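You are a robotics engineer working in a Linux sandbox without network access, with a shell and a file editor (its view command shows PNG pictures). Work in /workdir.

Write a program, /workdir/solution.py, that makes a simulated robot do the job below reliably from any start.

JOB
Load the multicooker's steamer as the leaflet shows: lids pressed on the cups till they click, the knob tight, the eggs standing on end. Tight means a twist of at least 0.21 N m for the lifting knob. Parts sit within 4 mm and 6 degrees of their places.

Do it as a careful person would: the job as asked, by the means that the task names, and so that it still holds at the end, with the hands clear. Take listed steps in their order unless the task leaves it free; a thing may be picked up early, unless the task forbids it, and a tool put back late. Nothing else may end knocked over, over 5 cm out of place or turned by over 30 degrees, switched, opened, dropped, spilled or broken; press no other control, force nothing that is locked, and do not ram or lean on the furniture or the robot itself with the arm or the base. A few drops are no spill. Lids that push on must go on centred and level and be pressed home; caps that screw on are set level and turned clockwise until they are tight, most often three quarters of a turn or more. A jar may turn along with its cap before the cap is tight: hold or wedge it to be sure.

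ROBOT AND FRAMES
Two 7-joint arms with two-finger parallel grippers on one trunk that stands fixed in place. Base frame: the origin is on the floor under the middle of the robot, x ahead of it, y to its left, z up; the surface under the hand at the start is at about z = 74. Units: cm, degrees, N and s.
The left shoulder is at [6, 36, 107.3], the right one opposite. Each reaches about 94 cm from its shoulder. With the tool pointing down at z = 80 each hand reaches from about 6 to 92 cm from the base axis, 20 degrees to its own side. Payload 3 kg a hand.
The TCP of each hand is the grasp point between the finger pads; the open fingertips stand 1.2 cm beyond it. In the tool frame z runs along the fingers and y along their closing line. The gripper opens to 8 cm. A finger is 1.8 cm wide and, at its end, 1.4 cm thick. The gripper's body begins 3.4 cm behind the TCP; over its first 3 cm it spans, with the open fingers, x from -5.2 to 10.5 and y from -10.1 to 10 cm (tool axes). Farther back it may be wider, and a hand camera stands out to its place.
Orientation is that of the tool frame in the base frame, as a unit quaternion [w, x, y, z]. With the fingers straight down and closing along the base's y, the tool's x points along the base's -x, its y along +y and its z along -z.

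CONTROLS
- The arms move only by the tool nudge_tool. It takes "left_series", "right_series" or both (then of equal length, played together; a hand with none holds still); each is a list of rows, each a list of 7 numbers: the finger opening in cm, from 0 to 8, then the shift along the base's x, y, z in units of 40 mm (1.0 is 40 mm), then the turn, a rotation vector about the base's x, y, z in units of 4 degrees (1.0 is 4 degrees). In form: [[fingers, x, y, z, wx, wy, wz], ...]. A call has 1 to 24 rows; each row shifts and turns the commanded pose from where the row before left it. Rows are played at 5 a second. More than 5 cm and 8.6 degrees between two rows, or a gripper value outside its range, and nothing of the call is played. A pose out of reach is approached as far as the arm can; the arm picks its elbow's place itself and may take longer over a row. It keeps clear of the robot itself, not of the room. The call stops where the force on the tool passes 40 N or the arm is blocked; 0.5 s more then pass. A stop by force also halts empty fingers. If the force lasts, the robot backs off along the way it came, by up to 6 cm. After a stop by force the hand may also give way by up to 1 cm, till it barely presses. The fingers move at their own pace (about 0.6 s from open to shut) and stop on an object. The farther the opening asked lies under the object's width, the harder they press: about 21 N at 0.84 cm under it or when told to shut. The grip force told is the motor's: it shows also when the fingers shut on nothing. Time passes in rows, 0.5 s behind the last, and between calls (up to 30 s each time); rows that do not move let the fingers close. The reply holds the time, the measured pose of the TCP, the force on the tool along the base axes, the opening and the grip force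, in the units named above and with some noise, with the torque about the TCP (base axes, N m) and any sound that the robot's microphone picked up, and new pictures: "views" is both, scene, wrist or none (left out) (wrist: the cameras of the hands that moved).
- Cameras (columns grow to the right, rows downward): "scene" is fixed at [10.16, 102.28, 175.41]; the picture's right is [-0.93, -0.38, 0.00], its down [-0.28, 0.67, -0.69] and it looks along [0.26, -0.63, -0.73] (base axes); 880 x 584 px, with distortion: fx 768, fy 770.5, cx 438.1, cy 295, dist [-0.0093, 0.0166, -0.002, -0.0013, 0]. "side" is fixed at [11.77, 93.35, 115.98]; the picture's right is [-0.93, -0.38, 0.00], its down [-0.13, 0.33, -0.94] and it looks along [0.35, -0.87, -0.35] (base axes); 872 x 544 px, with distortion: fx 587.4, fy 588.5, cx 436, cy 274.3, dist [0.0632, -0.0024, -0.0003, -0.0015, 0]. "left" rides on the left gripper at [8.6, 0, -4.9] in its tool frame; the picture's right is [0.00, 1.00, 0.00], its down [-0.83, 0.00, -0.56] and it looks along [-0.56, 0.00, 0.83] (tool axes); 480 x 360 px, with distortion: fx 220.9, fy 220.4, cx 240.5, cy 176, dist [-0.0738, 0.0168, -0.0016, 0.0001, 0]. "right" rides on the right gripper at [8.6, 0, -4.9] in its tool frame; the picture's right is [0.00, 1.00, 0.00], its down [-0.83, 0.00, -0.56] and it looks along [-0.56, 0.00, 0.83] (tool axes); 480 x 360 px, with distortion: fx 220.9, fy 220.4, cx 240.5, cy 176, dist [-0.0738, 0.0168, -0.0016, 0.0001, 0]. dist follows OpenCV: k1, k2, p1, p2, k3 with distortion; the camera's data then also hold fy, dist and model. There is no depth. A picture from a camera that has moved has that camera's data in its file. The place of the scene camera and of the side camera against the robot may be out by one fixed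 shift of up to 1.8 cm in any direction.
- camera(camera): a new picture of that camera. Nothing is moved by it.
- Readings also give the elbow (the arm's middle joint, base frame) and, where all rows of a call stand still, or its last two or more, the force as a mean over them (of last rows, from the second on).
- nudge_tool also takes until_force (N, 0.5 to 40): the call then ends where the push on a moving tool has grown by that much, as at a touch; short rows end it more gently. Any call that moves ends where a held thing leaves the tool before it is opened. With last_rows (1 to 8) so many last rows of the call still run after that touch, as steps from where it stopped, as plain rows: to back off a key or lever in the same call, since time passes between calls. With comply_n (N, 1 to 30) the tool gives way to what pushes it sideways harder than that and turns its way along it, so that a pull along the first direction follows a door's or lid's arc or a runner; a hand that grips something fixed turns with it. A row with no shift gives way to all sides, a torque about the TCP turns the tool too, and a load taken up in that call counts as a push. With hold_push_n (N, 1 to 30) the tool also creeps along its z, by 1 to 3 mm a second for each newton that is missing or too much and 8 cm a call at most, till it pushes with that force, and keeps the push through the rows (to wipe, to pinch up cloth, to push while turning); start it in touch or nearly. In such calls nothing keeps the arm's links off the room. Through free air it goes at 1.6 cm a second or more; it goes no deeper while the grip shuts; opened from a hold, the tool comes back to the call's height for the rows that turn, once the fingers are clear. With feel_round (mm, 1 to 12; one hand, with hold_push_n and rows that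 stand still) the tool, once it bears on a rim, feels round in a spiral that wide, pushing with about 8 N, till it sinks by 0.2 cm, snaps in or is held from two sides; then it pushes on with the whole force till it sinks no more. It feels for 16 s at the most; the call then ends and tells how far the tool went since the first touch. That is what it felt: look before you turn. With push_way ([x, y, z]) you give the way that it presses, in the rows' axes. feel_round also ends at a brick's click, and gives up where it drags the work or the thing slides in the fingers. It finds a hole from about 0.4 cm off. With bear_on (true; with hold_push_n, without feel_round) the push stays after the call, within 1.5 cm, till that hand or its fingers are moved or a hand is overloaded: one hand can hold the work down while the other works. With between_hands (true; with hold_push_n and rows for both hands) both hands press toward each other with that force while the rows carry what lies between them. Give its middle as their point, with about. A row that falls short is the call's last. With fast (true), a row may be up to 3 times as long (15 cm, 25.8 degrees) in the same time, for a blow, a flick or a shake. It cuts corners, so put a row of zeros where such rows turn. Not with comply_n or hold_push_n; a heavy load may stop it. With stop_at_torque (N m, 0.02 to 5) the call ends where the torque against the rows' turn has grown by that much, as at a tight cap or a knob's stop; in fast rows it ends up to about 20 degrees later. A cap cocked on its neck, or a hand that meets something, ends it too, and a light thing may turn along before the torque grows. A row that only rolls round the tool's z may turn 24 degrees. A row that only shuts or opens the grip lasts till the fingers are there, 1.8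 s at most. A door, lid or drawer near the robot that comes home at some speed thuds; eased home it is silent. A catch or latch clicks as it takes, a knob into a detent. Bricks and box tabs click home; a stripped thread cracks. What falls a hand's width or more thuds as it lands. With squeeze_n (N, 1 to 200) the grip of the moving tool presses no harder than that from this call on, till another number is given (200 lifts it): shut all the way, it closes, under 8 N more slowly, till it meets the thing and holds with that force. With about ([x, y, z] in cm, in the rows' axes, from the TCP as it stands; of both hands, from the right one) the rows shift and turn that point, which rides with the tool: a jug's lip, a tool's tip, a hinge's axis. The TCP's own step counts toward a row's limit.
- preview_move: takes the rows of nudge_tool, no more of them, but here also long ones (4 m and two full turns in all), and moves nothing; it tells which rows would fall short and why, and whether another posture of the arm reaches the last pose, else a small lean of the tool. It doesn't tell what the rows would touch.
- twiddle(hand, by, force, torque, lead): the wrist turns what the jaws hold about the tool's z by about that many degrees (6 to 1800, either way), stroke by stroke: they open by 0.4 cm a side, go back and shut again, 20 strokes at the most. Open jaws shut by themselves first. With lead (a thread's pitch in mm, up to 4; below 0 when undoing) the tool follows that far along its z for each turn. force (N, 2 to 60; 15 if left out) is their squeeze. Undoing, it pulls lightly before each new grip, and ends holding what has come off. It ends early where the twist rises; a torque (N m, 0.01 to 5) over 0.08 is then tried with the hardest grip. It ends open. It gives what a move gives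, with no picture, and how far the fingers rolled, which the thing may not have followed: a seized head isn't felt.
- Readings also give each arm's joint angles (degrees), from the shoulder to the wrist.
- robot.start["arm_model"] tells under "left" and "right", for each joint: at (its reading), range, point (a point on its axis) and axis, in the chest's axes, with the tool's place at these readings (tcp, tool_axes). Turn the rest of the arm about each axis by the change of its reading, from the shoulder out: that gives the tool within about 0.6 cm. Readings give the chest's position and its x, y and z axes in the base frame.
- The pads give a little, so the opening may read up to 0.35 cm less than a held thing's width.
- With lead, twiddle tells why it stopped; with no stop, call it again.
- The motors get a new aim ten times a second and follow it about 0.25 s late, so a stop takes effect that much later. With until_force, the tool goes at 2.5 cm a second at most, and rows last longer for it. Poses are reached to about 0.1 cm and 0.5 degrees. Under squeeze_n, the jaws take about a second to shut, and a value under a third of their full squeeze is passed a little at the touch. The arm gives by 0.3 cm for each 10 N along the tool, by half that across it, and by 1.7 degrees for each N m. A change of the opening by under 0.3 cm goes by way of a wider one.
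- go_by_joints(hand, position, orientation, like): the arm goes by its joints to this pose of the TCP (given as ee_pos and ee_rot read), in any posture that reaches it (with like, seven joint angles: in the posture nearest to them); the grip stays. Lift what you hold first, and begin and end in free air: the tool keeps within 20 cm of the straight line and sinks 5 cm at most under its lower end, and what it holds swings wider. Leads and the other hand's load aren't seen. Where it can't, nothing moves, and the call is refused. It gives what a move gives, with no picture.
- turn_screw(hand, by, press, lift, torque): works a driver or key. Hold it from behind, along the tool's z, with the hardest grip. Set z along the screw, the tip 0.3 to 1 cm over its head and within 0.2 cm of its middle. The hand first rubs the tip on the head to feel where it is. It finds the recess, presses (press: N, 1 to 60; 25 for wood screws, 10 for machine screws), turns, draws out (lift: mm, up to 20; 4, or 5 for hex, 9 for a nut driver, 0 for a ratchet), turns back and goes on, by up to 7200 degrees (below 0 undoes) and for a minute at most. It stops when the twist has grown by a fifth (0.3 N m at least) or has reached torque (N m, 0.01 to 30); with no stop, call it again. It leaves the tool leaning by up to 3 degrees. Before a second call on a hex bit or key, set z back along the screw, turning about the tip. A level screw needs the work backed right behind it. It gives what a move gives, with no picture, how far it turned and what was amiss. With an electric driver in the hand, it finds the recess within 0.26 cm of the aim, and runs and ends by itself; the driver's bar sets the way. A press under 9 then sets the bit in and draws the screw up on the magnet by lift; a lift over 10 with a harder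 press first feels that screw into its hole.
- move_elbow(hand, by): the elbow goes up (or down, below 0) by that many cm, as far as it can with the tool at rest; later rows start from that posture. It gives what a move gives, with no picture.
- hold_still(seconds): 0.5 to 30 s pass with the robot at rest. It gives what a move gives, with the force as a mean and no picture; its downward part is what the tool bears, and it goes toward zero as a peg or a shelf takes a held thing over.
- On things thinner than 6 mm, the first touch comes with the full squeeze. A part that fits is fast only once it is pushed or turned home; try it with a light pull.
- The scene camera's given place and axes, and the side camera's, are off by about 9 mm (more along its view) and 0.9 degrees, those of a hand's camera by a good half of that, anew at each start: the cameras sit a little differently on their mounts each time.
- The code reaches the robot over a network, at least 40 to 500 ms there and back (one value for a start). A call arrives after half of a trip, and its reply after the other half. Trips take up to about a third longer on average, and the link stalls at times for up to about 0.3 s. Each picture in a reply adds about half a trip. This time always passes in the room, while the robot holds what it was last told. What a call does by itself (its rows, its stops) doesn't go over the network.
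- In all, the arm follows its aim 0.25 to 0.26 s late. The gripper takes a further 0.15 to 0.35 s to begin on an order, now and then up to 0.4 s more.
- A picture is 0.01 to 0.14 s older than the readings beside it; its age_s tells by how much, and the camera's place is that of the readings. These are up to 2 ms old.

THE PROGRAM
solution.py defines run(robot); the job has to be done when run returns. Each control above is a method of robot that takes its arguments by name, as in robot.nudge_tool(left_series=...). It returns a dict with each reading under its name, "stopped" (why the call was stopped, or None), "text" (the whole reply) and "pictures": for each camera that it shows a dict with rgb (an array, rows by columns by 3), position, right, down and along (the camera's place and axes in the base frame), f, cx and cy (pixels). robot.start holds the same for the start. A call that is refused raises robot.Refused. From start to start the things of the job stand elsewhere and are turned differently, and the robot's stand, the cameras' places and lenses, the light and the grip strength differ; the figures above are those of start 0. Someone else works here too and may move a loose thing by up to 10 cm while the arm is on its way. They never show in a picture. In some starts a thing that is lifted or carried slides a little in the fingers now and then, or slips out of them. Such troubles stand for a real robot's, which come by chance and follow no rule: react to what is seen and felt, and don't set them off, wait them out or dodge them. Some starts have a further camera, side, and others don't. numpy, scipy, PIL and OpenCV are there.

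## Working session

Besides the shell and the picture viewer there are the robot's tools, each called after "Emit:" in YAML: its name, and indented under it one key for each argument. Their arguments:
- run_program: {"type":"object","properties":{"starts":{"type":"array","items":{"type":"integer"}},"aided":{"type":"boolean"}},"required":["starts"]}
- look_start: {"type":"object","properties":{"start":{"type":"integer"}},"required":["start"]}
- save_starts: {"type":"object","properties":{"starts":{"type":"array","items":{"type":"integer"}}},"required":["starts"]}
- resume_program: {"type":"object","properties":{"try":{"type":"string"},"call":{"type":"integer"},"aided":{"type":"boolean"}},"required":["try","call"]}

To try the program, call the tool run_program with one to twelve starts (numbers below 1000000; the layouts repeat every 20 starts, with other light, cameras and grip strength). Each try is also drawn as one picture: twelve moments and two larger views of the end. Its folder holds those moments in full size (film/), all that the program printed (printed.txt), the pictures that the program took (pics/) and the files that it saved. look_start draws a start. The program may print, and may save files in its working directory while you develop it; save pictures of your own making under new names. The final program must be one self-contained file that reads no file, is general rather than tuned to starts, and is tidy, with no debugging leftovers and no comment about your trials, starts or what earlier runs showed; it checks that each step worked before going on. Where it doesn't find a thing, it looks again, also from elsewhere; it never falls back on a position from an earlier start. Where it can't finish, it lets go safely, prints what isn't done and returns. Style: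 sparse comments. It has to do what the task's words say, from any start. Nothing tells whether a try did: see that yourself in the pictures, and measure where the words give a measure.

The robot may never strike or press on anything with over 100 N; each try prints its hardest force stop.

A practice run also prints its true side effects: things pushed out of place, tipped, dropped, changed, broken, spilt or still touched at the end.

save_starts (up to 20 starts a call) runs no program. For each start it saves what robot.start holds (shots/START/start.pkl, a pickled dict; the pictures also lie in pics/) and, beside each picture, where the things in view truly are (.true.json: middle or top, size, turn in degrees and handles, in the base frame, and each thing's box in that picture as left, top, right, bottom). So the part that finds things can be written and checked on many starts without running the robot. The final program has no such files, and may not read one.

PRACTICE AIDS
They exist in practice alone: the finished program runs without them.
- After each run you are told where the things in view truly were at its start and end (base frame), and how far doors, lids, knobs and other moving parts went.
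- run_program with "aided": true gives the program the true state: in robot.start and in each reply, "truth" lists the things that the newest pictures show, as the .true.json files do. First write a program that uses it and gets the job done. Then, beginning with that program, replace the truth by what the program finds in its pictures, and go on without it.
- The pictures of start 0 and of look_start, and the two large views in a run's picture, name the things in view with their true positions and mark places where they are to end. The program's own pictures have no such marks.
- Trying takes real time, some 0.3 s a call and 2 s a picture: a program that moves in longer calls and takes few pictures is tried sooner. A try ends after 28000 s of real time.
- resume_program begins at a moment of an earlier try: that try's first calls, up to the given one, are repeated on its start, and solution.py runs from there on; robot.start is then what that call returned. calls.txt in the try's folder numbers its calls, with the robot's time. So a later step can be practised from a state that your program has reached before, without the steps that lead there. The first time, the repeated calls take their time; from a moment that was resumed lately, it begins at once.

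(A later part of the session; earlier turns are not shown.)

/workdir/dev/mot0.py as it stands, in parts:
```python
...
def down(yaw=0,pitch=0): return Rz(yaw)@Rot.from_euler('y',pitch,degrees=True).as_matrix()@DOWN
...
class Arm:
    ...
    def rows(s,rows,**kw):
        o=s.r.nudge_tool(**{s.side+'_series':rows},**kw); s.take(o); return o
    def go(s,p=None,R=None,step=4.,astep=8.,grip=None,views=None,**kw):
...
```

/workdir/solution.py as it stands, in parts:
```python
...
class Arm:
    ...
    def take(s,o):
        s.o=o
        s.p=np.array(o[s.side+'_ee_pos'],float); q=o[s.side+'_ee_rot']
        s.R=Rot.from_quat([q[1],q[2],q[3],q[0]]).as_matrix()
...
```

Emit:
resume_program:
  try: "runs/006_start0"
  call: 166
  aided: true

```text
start 0: the program ran to its end; ended at 288 s after 16 calls; force stops 0; side effects: st sleeve is still touched; picture: runs/008_start0/film.png
truly, at the start (base frame, cm): steamer base middle [49.8, 4.0, 79.7], turned -41.0 degrees; pudding cup middle [29.7, 19.4, 76.1], turned 39.0 degrees; pudding cup middle [35.5, 52.2, 76.1], turned -6.0 degrees; pudding cup middle [32.2, 40.8, 76.1], turned 28.0 degrees; pudding cup middle [37.2, 30.2, 76.1], turned -125.0 degrees; spacer sleeve middle [54.5, 47.0, 77.4], turned 78.0 degrees; egg rack middle [52.5, 33.6, 75.0], turned -91.0 degrees; brown egg middle [45.6, -18.7, 77.5], turned -91.0 degrees; brown egg middle [45.5, -25.5, 77.5], turned -91.0 degrees; brown egg middle [45.4, -32.3, 77.5], turned -91.0 degrees; brown egg middle [52.4, -18.8, 77.5], turned -91.0 degrees; brown egg middle [52.3, -25.6, 77.5], turned -91.0 degrees; brown egg middle [52.2, -32.4, 77.5], turned -91.0 degrees; cup lid middle [26.5, -12.5, 75.1], turned -19.0 degrees; cup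 lid middle [28.9, -22.5, 75.1], turned -120.0 degrees; cup lid middle [29.5, 4.5, 75.1], turned 147.0 degrees
truly, at the end (base frame, cm): steamer base middle [49.9, 4.1, 79.7], turned -41.0 degrees; pudding cup middle [49.6, 9.7, 76.5], turned 14.0 degrees; pudding cup middle [44.3, 3.7, 76.5], turned 28.0 degrees; pudding cup middle [50.2, -1.5, 76.5], turned 32.0 degrees; pudding cup middle [55.4, 4.5, 76.5], turned -125.0 degrees; spacer sleeve middle [54.8, 17.9, 88.5], turned 75.0 degrees; egg rack middle [52.5, 33.6, 75.0], turned -91.0 degrees; brown egg middle [45.6, -18.7, 77.5], turned -91.0 degrees; brown egg middle [45.5, -25.5, 77.5], turned -91.0 degrees; brown egg middle [45.4, -32.3, 77.5], turned -91.0 degrees; brown egg middle [52.4, -18.8, 77.5], turned -91.0 degrees; brown egg middle [52.3, -25.6, 77.5], turned -91.0 degrees; brown egg middle [52.2, -32.4, 77.5], turned -91.0 degrees; cup lid middle [49.6, 9.7, 79.2], turned 0.0 degrees; cup lid middle [44.3, 3.7, 79.2], turned -131.0 degrees; cup lid middle [50.2, -1.5, 79.2], turned 166.0 degrees
  0.  ] [0.34 0.11 0.  ] 270.4
## shut [54.46, 47.01, 79.01] [-0.05, -0.18, 0.21] [0.01, 0.01, -0.01] 2.41 21.2  None 272.1 [([54.5, 47.0, 77.4], 0)]
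left err [-0.01 -0.01 -0.02] [-0.23 -0.11  0.  ] 273.2
## up [54.46, 47.01, 79.98] [0.1, 0.6, 0.0] [0.02, -0.01, 0.01] 2.41 20.8  None 273.2 [([54.5, 47.0, 78.3], 0)]
left err [0.05 0.02 0.02] [0.23 0.11 0.11] 274.2
## up [54.52, 47.04, 81.02] [0.1, -0.7, -0.4] [-0.01, 0.01, 0.02] 2.46 0.1  None 274.2 [([54.8, 47.0, 77.5], 2)]
left err [-0.06 -0.05 -0.02] [-0.23  0.    0.  ] 275.3
## up [54.41, 46.97, 81.98] [0.2, 0.5, -0.8] [-0.04, 0.03, -0.01] 2.36 21.2  None 275.3 [([54.7, 47.0, 78.4], 0)]
left err [ 0.06  0.04 -0.03] [0.23 0.23 0.  ] 276.3
## up [54.53, 47.06, 82.97] [-0.4, -0.3, 0.2] [-0.04, 0.0, -0.01] 2.36 20.9  None 276.3 [([54.8, 47.0, 79.4], 0)]
left err [-0.04 -0.03 -0.06] [-0.34 -0.11  0.  ] 277.3
## up [54.43, 46.99, 83.94] [0.4, 0.2, 0.5] [-0.01, 0.01, -0.02] 2.36 20.8  None 277.3 [([54.7, 47.0, 80.4], 0)]
left err [0.08 0.03 0.13] [ 0.46 -0.34  0.  ] 278.4
## up [54.55, 47.05, 86.13] [-0.6, 0.2, -0.2] [-0.02, 0.03, -0.03] 2.36 20.9  None 278.4 [([54.8, 47.0, 82.5], 1)]
left err [-0.11  0.   -0.05] [-0.34  0.11  0.  ] 279.4
## up [54.36, 47.02, 87.95] [0.2, -0.2, -0.4] [0.03, -0.04, 0.0] 2.36 21.1  None 279.4 [([54.7, 47.0, 84.3], 0)]
left err [ 0.01 -0.02 -0.09] [0.11 0.34 0.11] 280.5
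## up [54.48, 47.0, 89.91] [0.4, 0.0, -0.3] [0.01, -0.01, -0.01] 2.36 20.8  None 280.5 [([54.8, 47.0, 86.3], 0)]
left err [0.04 0.05 0.09] [-0.23 -0.46  0.  ] 281.6
## up [54.51, 47.07, 92.09] [0.3, 0.6, -0.6] [-0.03, -0.01, -0.04] 2.36 21.3  None 281.6 [([54.8, 47.1, 88.5], 0)]
left err [-0.01  0.08 -0.04] [ 0.23  0.   -0.11] 282.8
## side [54.46, 42.08, 91.96] [0.4, -0.5, 0.3] [0.01, -0.02, 0.0] 2.36 20.6  None 282.8 [([54.7, 42.1, 88.4], 0)]
left err [ 0.03 -0.09 -0.09] [ 0.23 -0.11 -0.11] 284.0
## side [54.5, 35.91, 91.91] [0.3, 0.4, -0.5] [-0.07, -0.03, -0.01] 2.36 20.8  None 284.0 [([54.8, 35.9, 88.3], 0)]
left err [-0.05 -0.02  0.06] [-0.23  0.34  0.  ] 285.3
## side [54.42, 29.98, 92.06] [-0.3, 0.2, -1.3] [-0.02, -0.04, 0.01] 2.36 21.2  None 285.3 [([54.7, 30.0, 88.4], 0)]
left err [-0.02  0.1   0.05] [ 0.   -0.11  0.46] 286.5
## side [54.45, 24.1, 92.05] [-0.1, 0.4, -0.5] [-0.04, 0.0, -0.02] 2.36 20.8  None 286.5 [([54.7, 24.1, 88.5], 0)]
left err [ 0.03 -0.1   0.07] [ 0.11  0.   -0.23] 287.8
## side [54.5, 17.9, 92.07] [-0.6, -0.2, -0.7] [0.03, -0.02, 0.0] 2.36 21.0  None 287.8 [([54.8, 17.9, 88.5], 0)]
```

```bash
cd /workdir
cat dev/mot0.py > solution.py; cat >> solution.py <<'E'
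def run(robot):
    L=Arm(robot,'left'); R=Arm(robot,'right'); log=[]
    def rep(tag,A,o):
        s=A.side; print('##',tag,o[s+'_ee_pos'],o.get(s+'_mean force',o[s+'_force']),o[s+'_moment'],o[s+'_finger_gap'],o[s+'_grasp_force'],(o['stopped'] or '')[:70],o.get('heard'),o['clock'],[(t['centre'],t['yaw'],t['tilt']) for t in o.get('truth',[]) if t['name'] in('spacer sleeve','egg rack','steamer base')])
    def shot(A,tag):
        o=A.rows([[A.grip,0,0,0,0,0,0]]*2,views='wrist'); log.append((tag,A.side,o)); rep(tag,A,o)
    def pick(A,p,yaw,g,sq,up=94):
        A.go([*p[:2],min(up,86)],down(yaw),grip=g); A.go([*p[:2],p[2]+4],down(yaw)); A.go(p,down(yaw),step=1,until_force=8); shot(A,'at')
        A.grip=0; o=A.rows([[0,0,0,0,0,0,0]]*2,squeeze_n=sq); rep('shut',A,o)
        dz=A.p[2]-74; A.go([*p[:2],86],down(yaw)); return dz
    def put(A,p,yaw,g,f=4,rel=True,up=94,pre=1.5):
        A.go([*p[:2],max(up,p[2]+4)],down(yaw)); shot(A,'hover'); A.go([*p[:2],p[2]+pre],down(yaw)); A.go([*p[:2],p[2]+pre-.3],down(yaw)); shot(A,'pre'); o=A.go([*p[:2],p[2]-.5],down(yaw),step=.3,until_force=f); print('   want',np.round(p,2)); rep('touch',A,o)
        if rel: free(A,g,up)
    def free(A,g,up=94):
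        A.grip=g; A.rows([[g,0,0,0,0,0,0]]); A.go([*A.p[:2],max(up,A.p[2]+6)],A.R); shot(A,'after')
    B=np.array([49.86,4.08]); L.grip=0
    L.go([50,12,97],down(0)); put(L,np.array([*(B-[.27,0]),75.6+6.95]),0,4,up=97,pre=10.5)
    L.go([50,30,95],down(0))
    dz=pick(L,np.array([52.52,33.59,75.85]),0,5,40); L.go([52,30,95],down(0)); put(L,np.array([*B,82.4+dz]),-10,4,up=94,pre=3.6)
    L.go([45,35,100],down(0))
    dz=pick(R,np.array([35.77,-37.16,77.6]),0,5,200); R.go([42,-15,97],down(30)); put(R,np.array([*B,84.4+dz]),30,4,up=97,pre=1.8,rel=False)
    shot(R,'on')
    pickle.dump(log,open('log.pkl','wb'))
E
```

```text
(no output)
```

Emit:
resume_program:
  try: "runs/008_start0"
  call: 182
  aided: true

```text
start 0: the program ran to its end; ended at 353 s after 42 calls; force stops 0; side effects: st knob is still touched; picture: runs/009_start0/film.png
truly, at the start (base frame, cm): steamer base middle [49.8, 4.0, 79.7], turned -41.0 degrees; pudding cup middle [29.7, 19.4, 76.1], turned 39.0 degrees; pudding cup middle [35.5, 52.2, 76.1], turned -6.0 degrees; pudding cup middle [32.2, 40.8, 76.1], turned 28.0 degrees; pudding cup middle [37.2, 30.2, 76.1], turned -125.0 degrees; spacer sleeve middle [54.5, 47.0, 77.4], turned 78.0 degrees; egg rack middle [52.5, 33.6, 75.0], turned -91.0 degrees; brown egg middle [45.6, -18.7, 77.5], turned -91.0 degrees; brown egg middle [45.5, -25.5, 77.5], turned -91.0 degrees; brown egg middle [45.4, -32.3, 77.5], turned -91.0 degrees; brown egg middle [52.4, -18.8, 77.5], turned -91.0 degrees; brown egg middle [52.3, -25.6, 77.5], turned -91.0 degrees; brown egg middle [52.2, -32.4, 77.5], turned -91.0 degrees; cup lid middle [26.5, -12.5, 75.1], turned -19.0 degrees; cup lid middle [28.9, -22.5, 75.1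], turned -120.0 degrees; cup lid middle [29.5, 4.5, 75.1], turned 147.0 degrees
truly, at the end (base frame, cm): steamer base middle [49.8, 4.1, 79.7], turned -42.0 degrees; pudding cup middle [49.6, 9.7, 76.5], turned 13.0 degrees; pudding cup middle [44.2, 3.7, 76.5], turned 28.0 degrees; pudding cup middle [50.2, -1.5, 76.5], turned 31.0 degrees; pudding cup middle [55.4, 4.5, 76.5], turned -125.0 degrees; spacer sleeve middle [49.8, 4.1, 79.0], turned 83.0 degrees; egg rack middle [49.8, 4.1, 83.4], turned -102.0 degrees; brown egg middle [45.6, -18.7, 77.5], turned -91.0 degrees; brown egg middle [45.5, -25.5, 77.5], turned -91.0 degrees; brown egg middle [45.4, -32.3, 77.5], turned -91.0 degrees; brown egg middle [52.4, -18.8, 77.5], turned -91.0 degrees; brown egg middle [52.3, -25.6, 77.5], turned -91.0 degrees; brown egg middle [52.2, -32.4, 77.5], turned -91.0 degrees; cup lid middle [49.6, 9.7, 79.2], turned 0.0 degrees; cup lid middle [44.2, 3.7, 79.2], turned -131.0 degrees; cup lid middle [50.2, -1.5, 79.2], turned 166.0 degrees
tool got
left err [ 0.08 -0.04  2.09] [ 0.1  -0.12 -0.02] 324.2
   want [49.86  4.08 84.23]
## touch [49.94, 4.04, 85.82] [0.0, 0.1, -2.0] [-0.01, -0.01, 0.01] 2.8 20.5 stopped in row 8 (left hand): the force on the tool changed by as much None 324.2 [([49.9, 4.1, 79.7], -41.0, 0), ([49.8, 4.1, 79.0], 83.0, 0), ([49.9, 4.0, 85.0], -102.0, 0)]
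left err [-0.1   0.03 -0.03] [ 0.01  0.11 -0.  ] 327.3
## after [49.85, 4.02, 93.97] [-0.04, -0.03, -0.02] [0.02, 0.0, 0.01] 3.98 0.0  None 328.5 [([49.9, 4.1, 79.7], -41.0, 0), ([49.8, 4.1, 79.0], 83.0, 0), ([49.8, 4.1, 83.4], -102.0, 0)]
left err [-0.14  0.05  0.  ] [0.23 0.11 0.23] 330.9
right err [0.04 0.01 0.12] [0.   0.11 0.11] 332.7
right err [ 0.   -0.05  0.  ] [0.11 0.   0.11] 334.0
right err [ 0.05  0.1  -0.1 ] [0.11 0.   0.23] 336.3
## at [35.81, -37.07, 77.5] [-0.19, 0.05, -0.11] [-0.04, -0.05, -0.01] 4.96 0.0  None 337.4 [([49.9, 4.1, 79.7], -41.0, 0), ([49.8, 4.1, 79.0], 83.0, 0), ([49.8, 4.1, 83.4], -102.0, 0)]
## shut [35.74, -37.12, 77.51] [-0.03, 0.06, 0.13] [0.01, 0.0, 0.0] 3.14 21.4  None 339.1 [([49.9, 4.1, 79.7], -41.0, 0), ([49.8, 4.1, 79.0], 83.0, 0), ([49.8, 4.1, 83.4], -102.0, 0)]
right err [ 0.06  0.02 -0.08] [ 0.23 -0.34  0.  ] 341.3
right err [-0.08  0.04  0.2 ] [-0.31  0.27  0.2 ] 343.4
right err [-0.07 -0.12 -0.11] [ 0.14 -0.08 -0.13] 345.4
## hover [49.76, 3.95, 96.85] [0.25, 0.17, -0.45] [0.01, 0.01, 0.0] 3.14 21.4  None 346.6 [([49.9, 4.1, 79.7], -41.0, 0), ([49.8, 4.1, 79.0], 83.0, 0), ([49.8, 4.1, 83.4], -102.0, 0)]
right err [ 0.07 -0.1   0.07] [ 0.14 -0.08 -0.13] 347.8
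right err [ 0.01  0.04 -0.04] [ 0.14 -0.08 -0.13] 348.7
## pre [49.87, 4.12, 89.39] [0.11, -0.06, -0.45] [0.02, -0.02, 0.0] 3.14 20.6  None 349.9 [([49.9, 4.1, 79.7], -41.0, 0), ([49.8, 4.1, 79.0], 83.0, 0), ([49.8, 4.1, 83.4], -102.0, 0)]
stopped stopped in row 5 (right hand): the force on the tool changed by as much as was asked; the commanded pose now lies on the row's line, as far along as the tool got
right err [0.08 0.06 1.1 ] [-0.36  0.02  0.34] 351.8
   want [49.86  4.08 87.91]
## touch [49.94, 4.14, 88.51] [-0.8, -0.9, -0.3] [0.01, 0.03, -0.01] 3.14 21.2 stopped in row 5 (right hand): the force on the tool changed by as muc None 351.8 [([49.8, 4.1, 79.7], -42.0, 0), ([49.8, 4.1, 79.0], 83.0, 0), ([49.8, 4.1, 83.4], -102.0, 0)]
## on [49.94, 4.14, 88.51] [-0.02, 0.17, -0.08] [0.04, 0.01, 0.04] 3.14 21.1  None 353.0 [([49.8, 4.1, 79.7], -42.0, 0), ([49.8, 4.1, 79.0], 83.0, 0), ([49.8, 4.1, 83.4], -102.0, 0)]
```

```bash
cd /workdir; D=$(ls -d runs/* | tail -1); echo $D; grep -E "^##|want" $D/printed.txt | cut -c1-260; tail -2 $D/calls.txt
```

```text
runs/009_start0
## hover [49.57, 4.03, 96.94] [-0.1, -0.08, -0.27] [-0.02, -0.02, 0.03] 2.4 21.1  None 291.4 [([49.9, 4.1, 79.7], -41.0, 0), ([49.6, 4.0, 95.4], 78.0, 0), ([52.5, 33.6, 75.0], -91.0, 0)]
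## pre [49.59, 4.09, 92.7] [-0.19, -0.24, -0.32] [0.0, 0.02, -0.02] 2.39 20.2  None 294.5 [([49.9, 4.1, 79.7], -41.0, 0), ([49.6, 4.1, 91.1], 78.0, 0), ([52.5, 33.6, 75.0], -91.0, 0)]
   want [49.59  4.08 82.55]
## touch [49.6, 4.03, 89.05] [-0.2, -0.3, 0.1] [0.0, -0.01, -0.01] 2.39 21.3 stopped in row 14 (left hand): the force on the tool changed by as muc None 298.2 [([49.9, 4.1, 79.7], -41.0, 0), ([49.7, 4.0, 87.4], 77.0, 1), ([52.5, 33.6, 75.0], -91.0, 0)]
## after [49.54, 4.01, 96.89] [0.02, -0.14, 0.16] [-0.03, -0.01, 0.02] 4.04 0.1  None 301.8 [([49.9, 4.1, 79.7], -41.0, 0), ([49.8, 4.1, 79.0], 83.0, 0), ([52.5, 33.6, 75.0], -91.0, 0)]
## at [52.56, 33.52, 75.82] [0.12, -0.25, 0.23] [-0.02, 0.0, 0.0] 4.99 0.0  None 310.1 [([49.9, 4.1, 79.7], -41.0, 0), ([49.8, 4.1, 79.0], 83.0, 0), ([52.5, 33.6, 75.0], -91.0, 0)]
## shut [52.56, 33.51, 75.83] [-0.3, -0.22, 0.02] [0.11, 0.0, 0.03] 2.8 21.4  None 312.5 [([49.9, 4.1, 79.7], -41.0, 0), ([49.8, 4.1, 79.0], 83.0, 0), ([52.5, 33.5, 75.0], -91.0, 0)]
## hover [49.81, 4.02, 94.05] [-0.09, -0.32, -1.62] [0.0, 0.01, -0.02] 2.8 21.3  None 318.4 [([49.9, 4.1, 79.7], -41.0, 0), ([49.8, 4.1, 79.0], 83.0, 0), ([49.8, 4.0, 93.2], -102.0, 0)]
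## pre [49.89, 3.94, 87.52] [-0.16, 0.04, -1.83] [0.02, 0.0, 0.0] 2.8 20.7  None 321.8 [([49.9, 4.1, 79.7], -41.0, 0), ([49.8, 4.1, 79.0], 83.0, 0), ([49.9, 3.9, 86.7], -102.0, 0)]
   want [49.86  4.08 84.23]
## touch [49.94, 4.04, 85.82] [0.0, 0.1, -2.0] [-0.01, -0.01, 0.01] 2.8 20.5 stopped in row 8 (left hand): the force on the tool changed by as much None 324.2 [([49.9, 4.1, 79.7], -41.0, 0), ([49.8, 4.1, 79.0], 83.0, 0), ([49.9, 4.0, 85.0], -102.0, 0)]
## after [49.85, 4.02, 93.97] [-0.04, -0.03, -0.02] [0.02, 0.0, 0.01] 3.98 0.0  None 328.5 [([49.9, 4.1, 79.7], -41.0, 0), ([49.8, 4.1, 79.0], 83.0, 0), ([49.8, 4.1, 83.4], -102.0, 0)]
## at [35.81, -37.07, 77.5] [-0.19, 0.05, -0.11] [-0.04, -0.05, -0.01] 4.96 0.0  None 337.4 [([49.9, 4.1, 79.7], -41.0, 0), ([49.8, 4.1, 79.0], 83.0, 0), ([49.8, 4.1, 83.4], -102.0, 0)]
## shut [35.74, -37.12, 77.51] [-0.03, 0.06, 0.13] [0.01, 0.0, 0.0] 3.14 21.4  None 339.1 [([49.9, 4.1, 79.7], -41.0, 0), ([49.8, 4.1, 79.0], 83.0, 0), ([49.8, 4.1, 83.4], -102.0, 0)]
## hover [49.76, 3.95, 96.85] [0.25, 0.17, -0.45] [0.01, 0.01, 0.0] 3.14 21.4  None 346.6 [([49.9, 4.1, 79.7], -41.0, 0), ([49.8, 4.1, 79.0], 83.0, 0), ([49.8, 4.1, 83.4], -102.0, 0)]
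## pre [49.87, 4.12, 89.39] [0.11, -0.06, -0.45] [0.02, -0.02, 0.0] 3.14 20.6  None 349.9 [([49.9, 4.1, 79.7], -41.0, 0), ([49.8, 4.1, 79.0], 83.0, 0), ([49.8, 4.1, 83.4], -102.0, 0)]
   want [49.86  4.08 87.91]
## touch [49.94, 4.14, 88.51] [-0.8, -0.9, -0.3] [0.01, 0.03, -0.01] 3.14 21.2 stopped in row 5 (right hand): the force on the tool changed by as muc None 351.8 [([49.8, 4.1, 79.7], -42.0, 0), ([49.8, 4.1, 79.0], 83.0, 0), ([49.8, 4.1, 83.4], -102.0, 0)]
## on [49.94, 4.14, 88.51] [-0.02, 0.17, -0.08] [0.04, 0.01, 0.04] 3.14 21.1  None 353.0 [([49.8, 4.1, 79.7], -42.0, 0), ([49.8, 4.1, 79.0], 83.0, 0), ([49.8, 4.1, 83.4], -102.0, 0)]
223 351.8 s nudge_tool
224 353.0 s nudge_tool
```

```bash
cd /workdir; cat dev/mot0.py > dev/hdr.py; cat >> dev/hdr.py <<'E'
def rep(tag,A,o):
    s=A.side; print('##',tag,o[s+'_ee_pos'],'yaw %.1f'%np.degrees(np.arctan2(-A.R[0,1],A.R[1,1])),o.get(s+'_mean force',o[s+'_force']),o[s+'_moment'],o[s+'_finger_gap'],o[s+'_grasp_force'],(o['stopped'] or '')[:90],o.get('heard'),o['clock'],[(t['centre'],t['yaw']) for t in o.get('truth',[]) if t['name'] in('steamer base',)])
def extra(o): print({k:v for k,v in o.items() if not k.startswith(('left_','right_','chest','left joints')) and k not in('text','pictures','truth')})
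E
cp dev/hdr.py solution.py; cat >> solution.py <<'E'
def run(robot):
    R=Arm(robot,'right'); R.grip=0
    for stroke in range(9):
        for k in range(3):
            o=R.rows([[0,0,0,0,0,0,-2.5]]*4+[[0,0,0,0,0,0,0]]*2,hold_push_n=3,stop_at_torque=.3); rep('turn',R,o)
            if o['stopped']: break
        if o['stopped']: extra(o); break
        R.rows([[4.2,0,0,0,0,0,0]]); o=R.rows([[4.2,0,0,0,0,0,5]]*6); o=R.rows([[0,0,0,0,0,0,0]]*2,views='wrist'); rep('regrip',R,o)
    o=R.rows([[0,0,0,0,0,0,0]]*2,views='wrist'); rep('end',R,o)
    for k in range(10):
        o=R.rows([[0,0,0,0,0,0,-.25]]+[[0,0,0,0,0,0,0]]*2,views='wrist'); rep('more',R,o)
E
```

```text
(no output)
```

Emit:
resume_program:
  try: "runs/009_start0"
  call: 224
  aided: true

```text
start 0: the program ran to its end; ended at 473 s after 65 calls; force stops 0; side effects: st knob is still touched; picture: runs/010_start0/film.png
truly, at the start (base frame, cm): steamer base middle [49.8, 4.0, 79.7], turned -41.0 degrees; pudding cup middle [29.7, 19.4, 76.1], turned 39.0 degrees; pudding cup middle [35.5, 52.2, 76.1], turned -6.0 degrees; pudding cup middle [32.2, 40.8, 76.1], turned 28.0 degrees; pudding cup middle [37.2, 30.2, 76.1], turned -125.0 degrees; spacer sleeve middle [54.5, 47.0, 77.4], turned 78.0 degrees; egg rack middle [52.5, 33.6, 75.0], turned -91.0 degrees; brown egg middle [45.6, -18.7, 77.5], turned -91.0 degrees; brown egg middle [45.5, -25.5, 77.5], turned -91.0 degrees; brown egg middle [45.4, -32.3, 77.5], turned -91.0 degrees; brown egg middle [52.4, -18.8, 77.5], turned -91.0 degrees; brown egg middle [52.3, -25.6, 77.5], turned -91.0 degrees; brown egg middle [52.2, -32.4, 77.5], turned -91.0 degrees; cup lid middle [26.5, -12.5, 75.1], turned -19.0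 degrees; cup lid middle [28.9, -22.5, 75.1], turned -120.0 degrees; cup lid middle [29.5, 4.5, 75.1], turned 147.0 degrees
truly, at the end (base frame, cm): steamer base middle [49.9, 4.2, 79.7], turned -42.0 degrees; pudding cup middle [49.6, 9.8, 76.5], turned 13.0 degrees; pudding cup middle [44.3, 3.8, 76.5], turned 28.0 degrees; pudding cup middle [50.2, -1.4, 76.5], turned 31.0 degrees; pudding cup middle [55.4, 4.5, 76.5], turned -125.0 degrees; spacer sleeve middle [49.8, 4.2, 79.0], turned 83.0 degrees; egg rack middle [49.9, 4.2, 83.4], turned -102.0 degrees; brown egg middle [45.6, -18.7, 77.5], turned -91.0 degrees; brown egg middle [45.5, -25.5, 77.5], turned -91.0 degrees; brown egg middle [45.4, -32.3, 77.5], turned -91.0 degrees; brown egg middle [52.4, -18.8, 77.5], turned -91.0 degrees; brown egg middle [52.3, -25.6, 77.5], turned -91.0 degrees; brown egg middle [52.2, -32.4, 77.5], turned -91.0 degrees; cup lid middle [49.6, 9.8, 79.2], turned 0.0 degrees; cup lid middle [44.3, 3.8, 79.2], turned -131.0 degrees; cup lid middle [50.2, -1.4, 79.2], turned 165.0 degrees
26] [0.01, 0.01, -0.04] 3.1 21.0  None 433.4 [([49.9, 4.2, 79.7], -42.0)]
## turn [49.87, 4.15, 87.98] yaw -10.2 [-1.02, 0.48, 2.38] [0.02, 0.01, 0.02] 3.1 20.9  None 435.4 [([49.9, 4.2, 79.7], -42.0)]
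## turn [49.87, 4.15, 87.97] yaw -50.4 [-0.51, -0.63, 2.73] [-0.03, 0.0, -0.02] 3.1 21.6  None 437.4 [([49.9, 4.2, 79.7], -42.0)]
## turn [49.87, 4.15, 87.96] yaw -90.2 [-0.07, -0.08, 3.34] [0.04, 0.03, 0.02] 3.1 21.3  None 439.3 [([49.9, 4.2, 79.7], -42.0)]
## regrip [49.87, 4.18, 87.83] yaw 30.0 [0.19, 0.03, -0.08] [-0.03, 0.01, -0.02] 3.15 21.5  None 444.6 [([49.9, 4.2, 79.7], -42.0)]
## turn [49.87, 4.17, 87.81] yaw -10.2 [-1.93, -0.77, 3.6] [-0.01, -0.01, 0.04] 3.15 20.4  None 446.7 [([49.9, 4.2, 79.7], -42.0)]
## turn [49.87, 4.16, 87.8] yaw -50.3 [-1.16, -0.98, 3.74] [-0.01, 0.05, -0.05] 3.15 20.9  None 448.7 [([49.9, 4.2, 79.7], -42.0)]
## turn [49.86, 4.16, 87.79] yaw -90.4 [-0.55, -0.01, 3.42] [-0.01, 0.03, 0.0] 3.15 20.7  None 450.6 [([49.9, 4.2, 79.7], -42.0)]
## regrip [49.91, 4.17, 87.6] yaw 29.9 [0.3, -0.41, -0.04] [0.04, 0.04, -0.02] 3.1 20.7  None 456.5 [([49.9, 4.2, 79.7], -42.0)]
## end [49.91, 4.17, 87.6] yaw 29.9 [0.54, -0.55, 0.18] [0.03, 0.0, 0.0] 3.1 20.3  None 457.8 [([49.9, 4.2, 79.7], -42.0)]
## more [49.91, 4.17, 87.6] yaw 29.1 [0.12, -0.38, 0.28] [-0.01, 0.03, 0.02] 3.1 20.9  None 459.2 [([49.9, 4.2, 79.7], -42.0)]
## more [49.91, 4.17, 87.6] yaw 28.0 [0.24, -0.35, 0.19] [0.04, -0.02, -0.01] 3.1 20.8  None 460.7 [([49.9, 4.2, 79.7], -42.0)]
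## more [49.91, 4.17, 87.6] yaw 27.0 [0.09, 0.2, -0.05] [0.01, -0.04, 0.02] 3.1 20.9  None 462.1 [([49.9, 4.2, 79.7], -42.0)]
## more [49.91, 4.17, 87.6] yaw 25.7 [-0.14, 0.27, 0.14] [0.01, 0.0, 0.01] 3.1 21.3  None 463.6 [([49.9, 4.2, 79.7], -42.0)]
## more [49.91, 4.17, 87.6] yaw 24.7 [-0.39, 0.36, -0.09] [0.0, -0.01, 0.06] 3.1 21.0  None 465.1 [([49.9, 4.2, 79.7], -42.0)]
## more [49.91, 4.17, 87.6] yaw 23.7 [-0.3, 0.11, -0.15] [0.01, 0.02, 0.0] 3.1 21.2  None 466.5 [([49.9, 4.2, 79.7], -42.0)]
## more [49.91, 4.17, 87.6] yaw 22.8 [0.07, 0.13, 0.47] [0.01, 0.01, 0.0] 3.1 21.0  None 468.1 [([49.9, 4.2, 79.7], -42.0)]
## more [49.91, 4.17, 87.6] yaw 21.8 [-0.03, -0.37, -0.12] [0.01, 0.0, -0.01] 3.1 20.6  None 469.5 [([49.9, 4.2, 79.7], -42.0)]
## more [49.91, 4.17, 87.6] yaw 20.8 [0.0, 0.02, -0.01] [0.01, 0.03, 0.04] 3.1 21.5  None 470.9 [([49.9, 4.2, 79.7], -42.0)]
## more [49.91, 4.17, 87.6] yaw 19.8 [0.16, -0.04, -0.09] [0.02, -0.01, 0.01] 3.1 21.1  None 472.4 [([49.9, 4.2, 79.7], -42.0)]
```

```bash
cd /workdir; D=$(ls -d runs/* | tail -1); echo $D; head -24 $D/printed.txt | cut -c1-260; tail -2 $D/calls.txt
```

```text
runs/010_start0
## turn [49.93, 4.07, 88.5] yaw -10.4 [-0.34, -2.56, 2.89] [-0.06, 0.04, -0.04] 3.1 21.2  None 354.3 [([49.8, 4.1, 79.7], -42.0)]
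## turn [49.9, 4.01, 88.49] yaw -50.2 [-0.45, -3.85, 2.4] [0.02, 0.03, -0.01] 3.1 20.9  None 356.3 [([49.8, 4.1, 79.7], -42.0)]
## turn [49.85, 3.99, 88.48] yaw -90.4 [-3.29, -3.93, 1.72] [0.06, -0.05, 0.01] 3.1 21.5  None 358.2 [([49.8, 4.1, 79.7], -42.0)]
## regrip [49.93, 4.16, 88.46] yaw 29.9 [0.72, -1.48, 0.28] [-0.05, -0.03, -0.02] 3.14 20.4  None 363.7 [([49.8, 4.1, 79.7], -42.0)]
## turn [49.96, 4.09, 88.45] yaw -10.3 [0.66, -4.35, 2.71] [0.0, -0.05, 0.0] 3.14 21.1  None 365.7 [([49.8, 4.1, 79.7], -42.0)]
## turn [49.91, 4.03, 88.43] yaw -50.1 [0.11, -3.94, 2.35] [-0.01, 0.0, -0.01] 3.14 20.6  None 367.8 [([49.8, 4.1, 79.7], -42.0)]
## turn [49.84, 3.99, 88.42] yaw -90.2 [-2.54, -5.06, 2.14] [0.02, -0.05, 0.01] 3.14 21.2  None 369.8 [([49.8, 4.1, 79.7], -42.0)]
## regrip [49.9, 4.14, 88.42] yaw 29.7 [0.0, 0.03, 0.2] [0.01, 0.0, 0.02] 3.11 21.4  None 375.6 [([49.8, 4.1, 79.7], -42.0)]
## turn [49.9, 4.1, 88.41] yaw -10.4 [-0.39, -0.41, 3.02] [-0.01, -0.02, 0.01] 3.11 20.7  None 377.6 [([49.8, 4.1, 79.7], -42.0)]
## turn [49.89, 4.09, 88.42] yaw -50.1 [-3.3, -4.37, 3.04] [0.04, -0.07, 0.03] 3.11 21.6  None 379.6 [([49.8, 4.1, 79.7], -42.0)]
## turn [49.85, 4.08, 88.41] yaw -90.2 [-3.15, -3.79, 2.7] [0.02, -0.07, 0.0] 3.11 21.0  None 381.5 [([49.9, 4.1, 79.7], -42.0)]
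## regrip [49.97, 4.2, 88.3] yaw 29.8 [-0.25, 0.13, 0.03] [0.0, -0.02, 0.01] 3.11 20.7  None 387.6 [([49.9, 4.1, 79.7], -42.0)]
## turn [49.98, 4.13, 88.29] yaw -10.1 [-0.47, -2.41, 2.11] [-0.03, 0.01, 0.0] 3.11 20.9  None 389.6 [([49.9, 4.1, 79.7], -42.0)]
## turn [49.92, 4.05, 88.28] yaw -50.2 [-1.07, -3.15, 2.17] [0.01, -0.01, 0.04] 3.11 20.4  None 391.6 [([49.9, 4.1, 79.7], -42.0)]
## turn [49.87, 4.04, 88.28] yaw -90.2 [-3.37, -4.48, 3.44] [0.03, -0.04, 0.01] 3.11 20.6  None 393.5 [([49.9, 4.1, 79.7], -42.0)]
## regrip [49.93, 4.18, 88.22] yaw 29.8 [0.07, 0.13, -0.16] [0.02, -0.02, -0.03] 3.08 20.5  None 399.2 [([49.9, 4.1, 79.7], -42.0)]
## turn [49.9, 4.13, 88.21] yaw -10.1 [-0.97, -0.2, 2.87] [-0.01, 0.0, 0.02] 3.08 21.1  None 401.2 [([49.9, 4.1, 79.7], -42.0)]
## turn [49.88, 4.1, 88.2] yaw -50.4 [-0.59, -2.17, 2.32] [-0.05, 0.01, -0.04] 3.08 21.5  None 403.1 [([49.9, 4.1, 79.7], -42.0)]
## turn [49.86, 4.09, 88.19] yaw -90.3 [-2.54, -2.68, 2.32] [0.02, -0.07, 0.02] 3.08 21.0  None 405.1 [([49.9, 4.1, 79.7], -42.0)]
## regrip [49.93, 4.18, 88.17] yaw 29.9 [-0.06, -0.22, 0.08] [0.0, 0.01, 0.0] 3.14 20.8  None 410.5 [([49.9, 4.2, 79.7], -42.0)]
## turn [49.94, 4.14, 88.16] yaw -10.4 [-0.46, -0.07, 2.83] [-0.04, 0.02, 0.0] 3.14 21.2  None 412.5 [([49.9, 4.2, 79.7], -42.0)]
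## turn [49.91, 4.12, 88.14] yaw -50.4 [-0.31, -3.13, 2.48] [-0.01, -0.01, 0.02] 3.14 20.8  None 414.5 [([49.9, 4.2, 79.7], -42.0)]
## turn [49.87, 4.11, 88.13] yaw -90.3 [0.1, -2.38, 3.22] [-0.03, 0.0, 0.04] 3.14 21.0  None 416.4 [([49.9, 4.2, 79.7], -42.0)]
## regrip [49.88, 4.17, 88.09] yaw 29.8 [-0.09, -0.19, 0.17] [-0.03, 0.01, -0.02] 3.1 21.2  None 421.7 [([49.9, 4.2, 79.7], -42.0)]
288 470.9 s nudge_tool
289 472.4 s nudge_tool
```

```bash
cd /workdir; cp dev/hdr.py solution.py; cat >> solution.py <<'E'
def run(robot):
    R=Arm(robot,'right'); R.grip=0
    for k in range(4):
        o=robot.twiddle(hand='right',by=1080,force=15,torque=.28,lead=1.0); R.take(o); rep('tw',R,o); extra(o)
        g=o['right_finger_gap']
        o2=R.rows([[g,0,0,0,0,0,0]],views='wrist'); rep('look',R,o2)
        if 'twist' in str(o['stopped'])+o['text'] and k>0: break
    o=R.rows([[0,0,0,0,0,0,0]]*3,views='wrist',squeeze_n=200); rep('end',R,o)
    for k in range(12):
        o=R.rows([[0,0,0,0,0,0,-.25]]+[[0,0,0,0,0,0,0]]*2,views='wrist'); rep('more',R,o)
E
```

```text
(no output)
```

Emit:
resume_program:
  try: "runs/009_start0"
  call: 224
  aided: true

```text
start 0: the program ran to its end; ended at 567 s after 19 calls; force stops 0; side effects: st knob is still touched; picture: runs/011_start0/film.png
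truly, at the start (base frame, cm): steamer base middle [49.8, 4.0, 79.7], turned -41.0 degrees; pudding cup middle [29.7, 19.4, 76.1], turned 39.0 degrees; pudding cup middle [35.5, 52.2, 76.1], turned -6.0 degrees; pudding cup middle [32.2, 40.8, 76.1], turned 28.0 degrees; pudding cup middle [37.2, 30.2, 76.1], turned -125.0 degrees; spacer sleeve middle [54.5, 47.0, 77.4], turned 78.0 degrees; egg rack middle [52.5, 33.6, 75.0], turned -91.0 degrees; brown egg middle [45.6, -18.7, 77.5], turned -91.0 degrees; brown egg middle [45.5, -25.5, 77.5], turned -91.0 degrees; brown egg middle [45.4, -32.3, 77.5], turned -91.0 degrees; brown egg middle [52.4, -18.8, 77.5], turned -91.0 degrees; brown egg middle [52.3, -25.6, 77.5], turned -91.0 degrees; brown egg middle [52.2, -32.4, 77.5], turned -91.0 degrees; cup lid middle [26.5, -12.5, 75.1], turned -19.0 degrees; cup lid middle [28.9, -22.5, 75.1], turned -120.0 degrees; cup lid middle [29.5, 4.5, 75.1], turned 147.0 degrees
truly, at the end (base frame, cm): steamer base middle [49.8, 4.1, 79.7], turned -42.0 degrees; pudding cup middle [49.5, 9.7, 76.5], turned 13.0 degrees; pudding cup middle [44.2, 3.7, 76.5], turned 28.0 degrees; pudding cup middle [50.1, -1.5, 76.5], turned 31.0 degrees; pudding cup middle [55.3, 4.4, 76.5], turned -125.0 degrees; spacer sleeve middle [49.8, 4.1, 79.0], turned 83.0 degrees; egg rack middle [49.8, 4.1, 83.4], turned -102.0 degrees; brown egg middle [45.6, -18.7, 77.5], turned -91.0 degrees; brown egg middle [45.5, -25.5, 77.5], turned -91.0 degrees; brown egg middle [45.4, -32.3, 77.5], turned -91.0 degrees; brown egg middle [52.4, -18.8, 77.5], turned -91.0 degrees; brown egg middle [52.3, -25.6, 77.5], turned -91.0 degrees; brown egg middle [52.2, -32.4, 77.5], turned -91.0 degrees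; cup lid middle [49.5, 9.7, 79.2], turned -1.0 degrees; cup lid middle [44.2, 3.7, 79.2], turned -131.0 degrees; cup lid middle [50.1, -1.5, 79.2], turned 165.0 degrees
 -0.01, 0.0] 4.83 0.1  None 413.3 [([49.8, 4.1, 79.7], -42.0)]
## tw [49.75, 4.14, 88.12] yaw -61.2 [-0.21, 0.02, 0.41] [0.01, -0.01, 0.04] 4.83 0.0  None 473.1 [([49.8, 4.1, 79.7], -42.0)]
{'stopped': None, 'clock': 473.1, 'fingers rolled': 700.0, 'strokes': 5}
## look [49.75, 4.14, 88.12] yaw -61.2 [-0.1, -0.08, -0.25] [-0.02, -0.02, 0.04] 4.83 0.2  None 474.1 [([49.8, 4.1, 79.7], -42.0)]
## tw [49.81, 4.11, 87.97] yaw 67.6 [-0.14, 0.17, -0.13] [-0.01, 0.0, -0.01] 4.83 0.0 the twist at the wrist rose to the torque asked for None 545.9 [([49.8, 4.1, 79.7], -42.0)]
{'stopped': 'the twist at the wrist rose to the torque asked for', 'clock': 545.9, 'fingers rolled': 641.0, 'strokes': 7}
## look [49.81, 4.11, 87.97] yaw 67.6 [-0.06, -0.29, -0.13] [0.02, -0.02, 0.03] 4.83 0.0  None 546.8 [([49.8, 4.1, 79.7], -42.0)]
## end [49.81, 4.12, 87.97] yaw 67.6 [-0.16, -0.03, -0.28] [0.02, 0.04, -0.01] 3.12 20.9  None 549.2 [([49.8, 4.1, 79.7], -42.0)]
## more [49.81, 4.12, 87.97] yaw 67.0 [0.25, -0.42, -0.05] [0.03, 0.01, 0.28] 3.12 21.0  None 550.7 [([49.8, 4.1, 79.7], -42.0)]
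## more [49.81, 4.12, 87.97] yaw 66.1 [-0.2, -0.14, 0.08] [0.0, -0.04, 0.29] 3.12 21.0  None 552.1 [([49.8, 4.1, 79.7], -42.0)]
## more [49.81, 4.12, 87.97] yaw 65.3 [0.28, 0.0, -0.18] [0.01, 0.01, 0.28] 3.12 21.3  None 553.6 [([49.8, 4.1, 79.7], -42.0)]
## more [49.81, 4.12, 87.97] yaw 64.0 [0.49, -0.35, 0.16] [-0.01, 0.03, 0.27] 3.12 21.0  None 555.0 [([49.8, 4.1, 79.7], -42.0)]
## more [49.81, 4.12, 87.97] yaw 63.1 [0.08, -0.22, 0.12] [0.0, -0.01, 0.29] 3.12 20.9  None 556.5 [([49.8, 4.1, 79.7], -42.0)]
## more [49.82, 4.13, 87.97] yaw 62.3 [0.17, -0.14, 0.34] [0.0, -0.04, 0.23] 3.12 21.3  None 557.9 [([49.8, 4.1, 79.7], -42.0)]
## more [49.82, 4.13, 87.97] yaw 61.0 [0.12, -0.39, -0.14] [-0.01, -0.05, 0.24] 3.12 20.6  None 559.4 [([49.8, 4.1, 79.7], -42.0)]
## more [49.82, 4.13, 87.97] yaw 60.1 [-0.16, 0.0, -0.04] [0.04, -0.01, 0.26] 3.12 21.1  None 560.8 [([49.8, 4.1, 79.7], -42.0)]
## more [49.82, 4.13, 87.97] yaw 59.1 [0.11, 0.01, -0.11] [-0.03, -0.01, 0.25] 3.11 21.0  None 562.3 [([49.8, 4.1, 79.7], -42.0)]
## more [49.82, 4.13, 87.97] yaw 58.2 [-0.05, 0.06, 0.23] [-0.03, 0.01, 0.27] 3.11 19.8  None 563.7 [([49.8, 4.1, 79.7], -42.0)]
## more [49.82, 4.12, 87.97] yaw 57.1 [-0.13, -0.39, -0.28] [0.01, 0.03, 0.19] 3.11 20.8  None 565.2 [([49.8, 4.1, 79.7], -42.0)]
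## more [49.82, 4.13, 87.97] yaw 56.1 [0.07, 0.1, -0.12] [0.02, -0.01, 0.17] 3.11 20.9  None 566.7 [([49.8, 4.1, 79.7], -42.0)]
```

```bash
cd /workdir; D=$(ls -d runs/* | tail -1); echo $D; head -14 $D/printed.txt | cut -c1-460; tail -2 $D/calls.txt
```

```text
runs/011_start0
## tw [49.83, 4.09, 88.35] yaw -80.6 [-0.19, 0.08, 0.21] [-0.05, 0.02, -0.03] 4.83 0.1  None 412.3 [([49.8, 4.1, 79.7], -42.0)]
{'stopped': None, 'clock': 412.3, 'fingers rolled': 831.0, 'strokes': 6}
## look [49.83, 4.09, 88.35] yaw -80.6 [-0.24, -0.17, -0.01] [-0.01, -0.01, 0.0] 4.83 0.1  None 413.3 [([49.8, 4.1, 79.7], -42.0)]
## tw [49.75, 4.14, 88.12] yaw -61.2 [-0.21, 0.02, 0.41] [0.01, -0.01, 0.04] 4.83 0.0  None 473.1 [([49.8, 4.1, 79.7], -42.0)]
{'stopped': None, 'clock': 473.1, 'fingers rolled': 700.0, 'strokes': 5}
## look [49.75, 4.14, 88.12] yaw -61.2 [-0.1, -0.08, -0.25] [-0.02, -0.02, 0.04] 4.83 0.2  None 474.1 [([49.8, 4.1, 79.7], -42.0)]
## tw [49.81, 4.11, 87.97] yaw 67.6 [-0.14, 0.17, -0.13] [-0.01, 0.0, -0.01] 4.83 0.0 the twist at the wrist rose to the torque asked for None 545.9 [([49.8, 4.1, 79.7], -42.0)]
{'stopped': 'the twist at the wrist rose to the torque asked for', 'clock': 545.9, 'fingers rolled': 641.0, 'strokes': 7}
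## look [49.81, 4.11, 87.97] yaw 67.6 [-0.06, -0.29, -0.13] [0.02, -0.02, 0.03] 4.83 0.0  None 546.8 [([49.8, 4.1, 79.7], -42.0)]
## end [49.81, 4.12, 87.97] yaw 67.6 [-0.16, -0.03, -0.28] [0.02, 0.04, -0.01] 3.12 20.9  None 549.2 [([49.8, 4.1, 79.7], -42.0)]
## more [49.81, 4.12, 87.97] yaw 67.0 [0.25, -0.42, -0.05] [0.03, 0.01, 0.28] 3.12 21.0  None 550.7 [([49.8, 4.1, 79.7], -42.0)]
## more [49.81, 4.12, 87.97] yaw 66.1 [-0.2, -0.14, 0.08] [0.0, -0.04, 0.29] 3.12 21.0  None 552.1 [([49.8, 4.1, 79.7], -42.0)]
## more [49.81, 4.12, 87.97] yaw 65.3 [0.28, 0.0, -0.18] [0.01, 0.01, 0.28] 3.12 21.3  None 553.6 [([49.8, 4.1, 79.7], -42.0)]
## more [49.81, 4.12, 87.97] yaw 64.0 [0.49, -0.35, 0.16] [-0.01, 0.03, 0.27] 3.12 21.0  None 555.0 [([49.8, 4.1, 79.7], -42.0)]
242 565.2 s nudge_tool
243 566.7 s nudge_tool
```

```bash
cd /workdir
cp dev/hdr.py solution.py; cat >> solution.py <<'E'
def run(robot):
    L=Arm(robot,'left'); R=Arm(robot,'right'); R.grip=5; log=[]
    def shot(A,tag):
        o=A.rows([[A.grip,0,0,0,0,0,0]]*2,views='wrist'); log.append((tag,A.side,o)); rep(tag,A,o); print([(t['centre'],t['tilt']) for t in o['truth'] if t['name']=='brown egg' and t['centre'][2]>79])
    R.rows([[5,0,0,0,0,0,0]]); R.go(R.p+[0,0,8],R.R)
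    def prev(A,poses):
        rows=[]; p,Q=A.p,A.R
        for a,b in poses:
            rows.append([float(x) for x in(8,*((np.array(a)-p)/4),*(np.degrees(Rot.from_matrix(b@Q.T).as_rotvec())/4))]); p,Q=np.array(a,float),b
        return robot.preview_move(**{A.side+'_series':rows})['text'][-230:]
    o=robot.move_elbow(hand='left',by=20); L.take(o); print(o['left_joint angles'],o['left_elbow'],o['clock']); extra(o)
    for d in(18,20,23):
      for yaw,pitch in((0,0),(-90,0),(90,0),(-45,0),(0,15),(0,-15)):
        print(d,yaw,pitch,prev(L,[([6+d,35,90],down(yaw,pitch)),([6+d,35,77.5],down(yaw,pitch))]))
    for d in(78,80,83,86):
      for yaw,pitch in((0,0),(0,-15),(0,15)):
        print(d,yaw,pitch,prev(L,[([6+d,36,92],down(yaw,pitch)),([6+d,36,78],down(yaw,pitch))]))
    B=np.array([49.8,4.1])
    for k,(e,off,dz) in enumerate([((45.6,-18.75),0,0),((52.4,-18.8),.25,.5)]):
        R.go([*e,95],down(45),grip=6); R.go([*e,84],down(45)); shot(R,'over'); R.go([*e,78.1],down(45),step=1,until_force=5); shot(R,'at')
        R.grip=0; o=R.rows([[0,0,0,0,0,0,0]]*2,squeeze_n=10); R.go([*e,94],down(45)); a=np.radians(-102+60*k); h=B+6.2*np.array([np.cos(a),np.sin(a)])+[off,0]
        yaw=-102+60*k+180-30*k
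        R.go([*h,94],down(yaw)); shot(R,'hover'); R.go([*h,86.5],down(yaw)); shot(R,'pre'); o=R.go([*h,84],down(yaw),step=.3,until_force=2); shot(R,'touch')
        R.grip=5.6; R.rows([[5.6,0,0,0,0,0,0]]); shot(R,'open'); R.go([*h,95],down(yaw)); shot(R,'after')
    R.go([45,-5,100],down(30)); shot(R,'end')
    o=robot.go_by_joints(hand='left',position=[26,35,92],orientation=[0,.7071,.7071,0]); L.take(o); print(o['left_joint angles'],o['left_elbow'],o['clock'],o['left_ee_pos']); extra(o)
    print(prev(L,[([26,35,77.5],L.R)]))
    pickle.dump(log,open('log.pkl','wb'))
E
```

```text
(no output)
```

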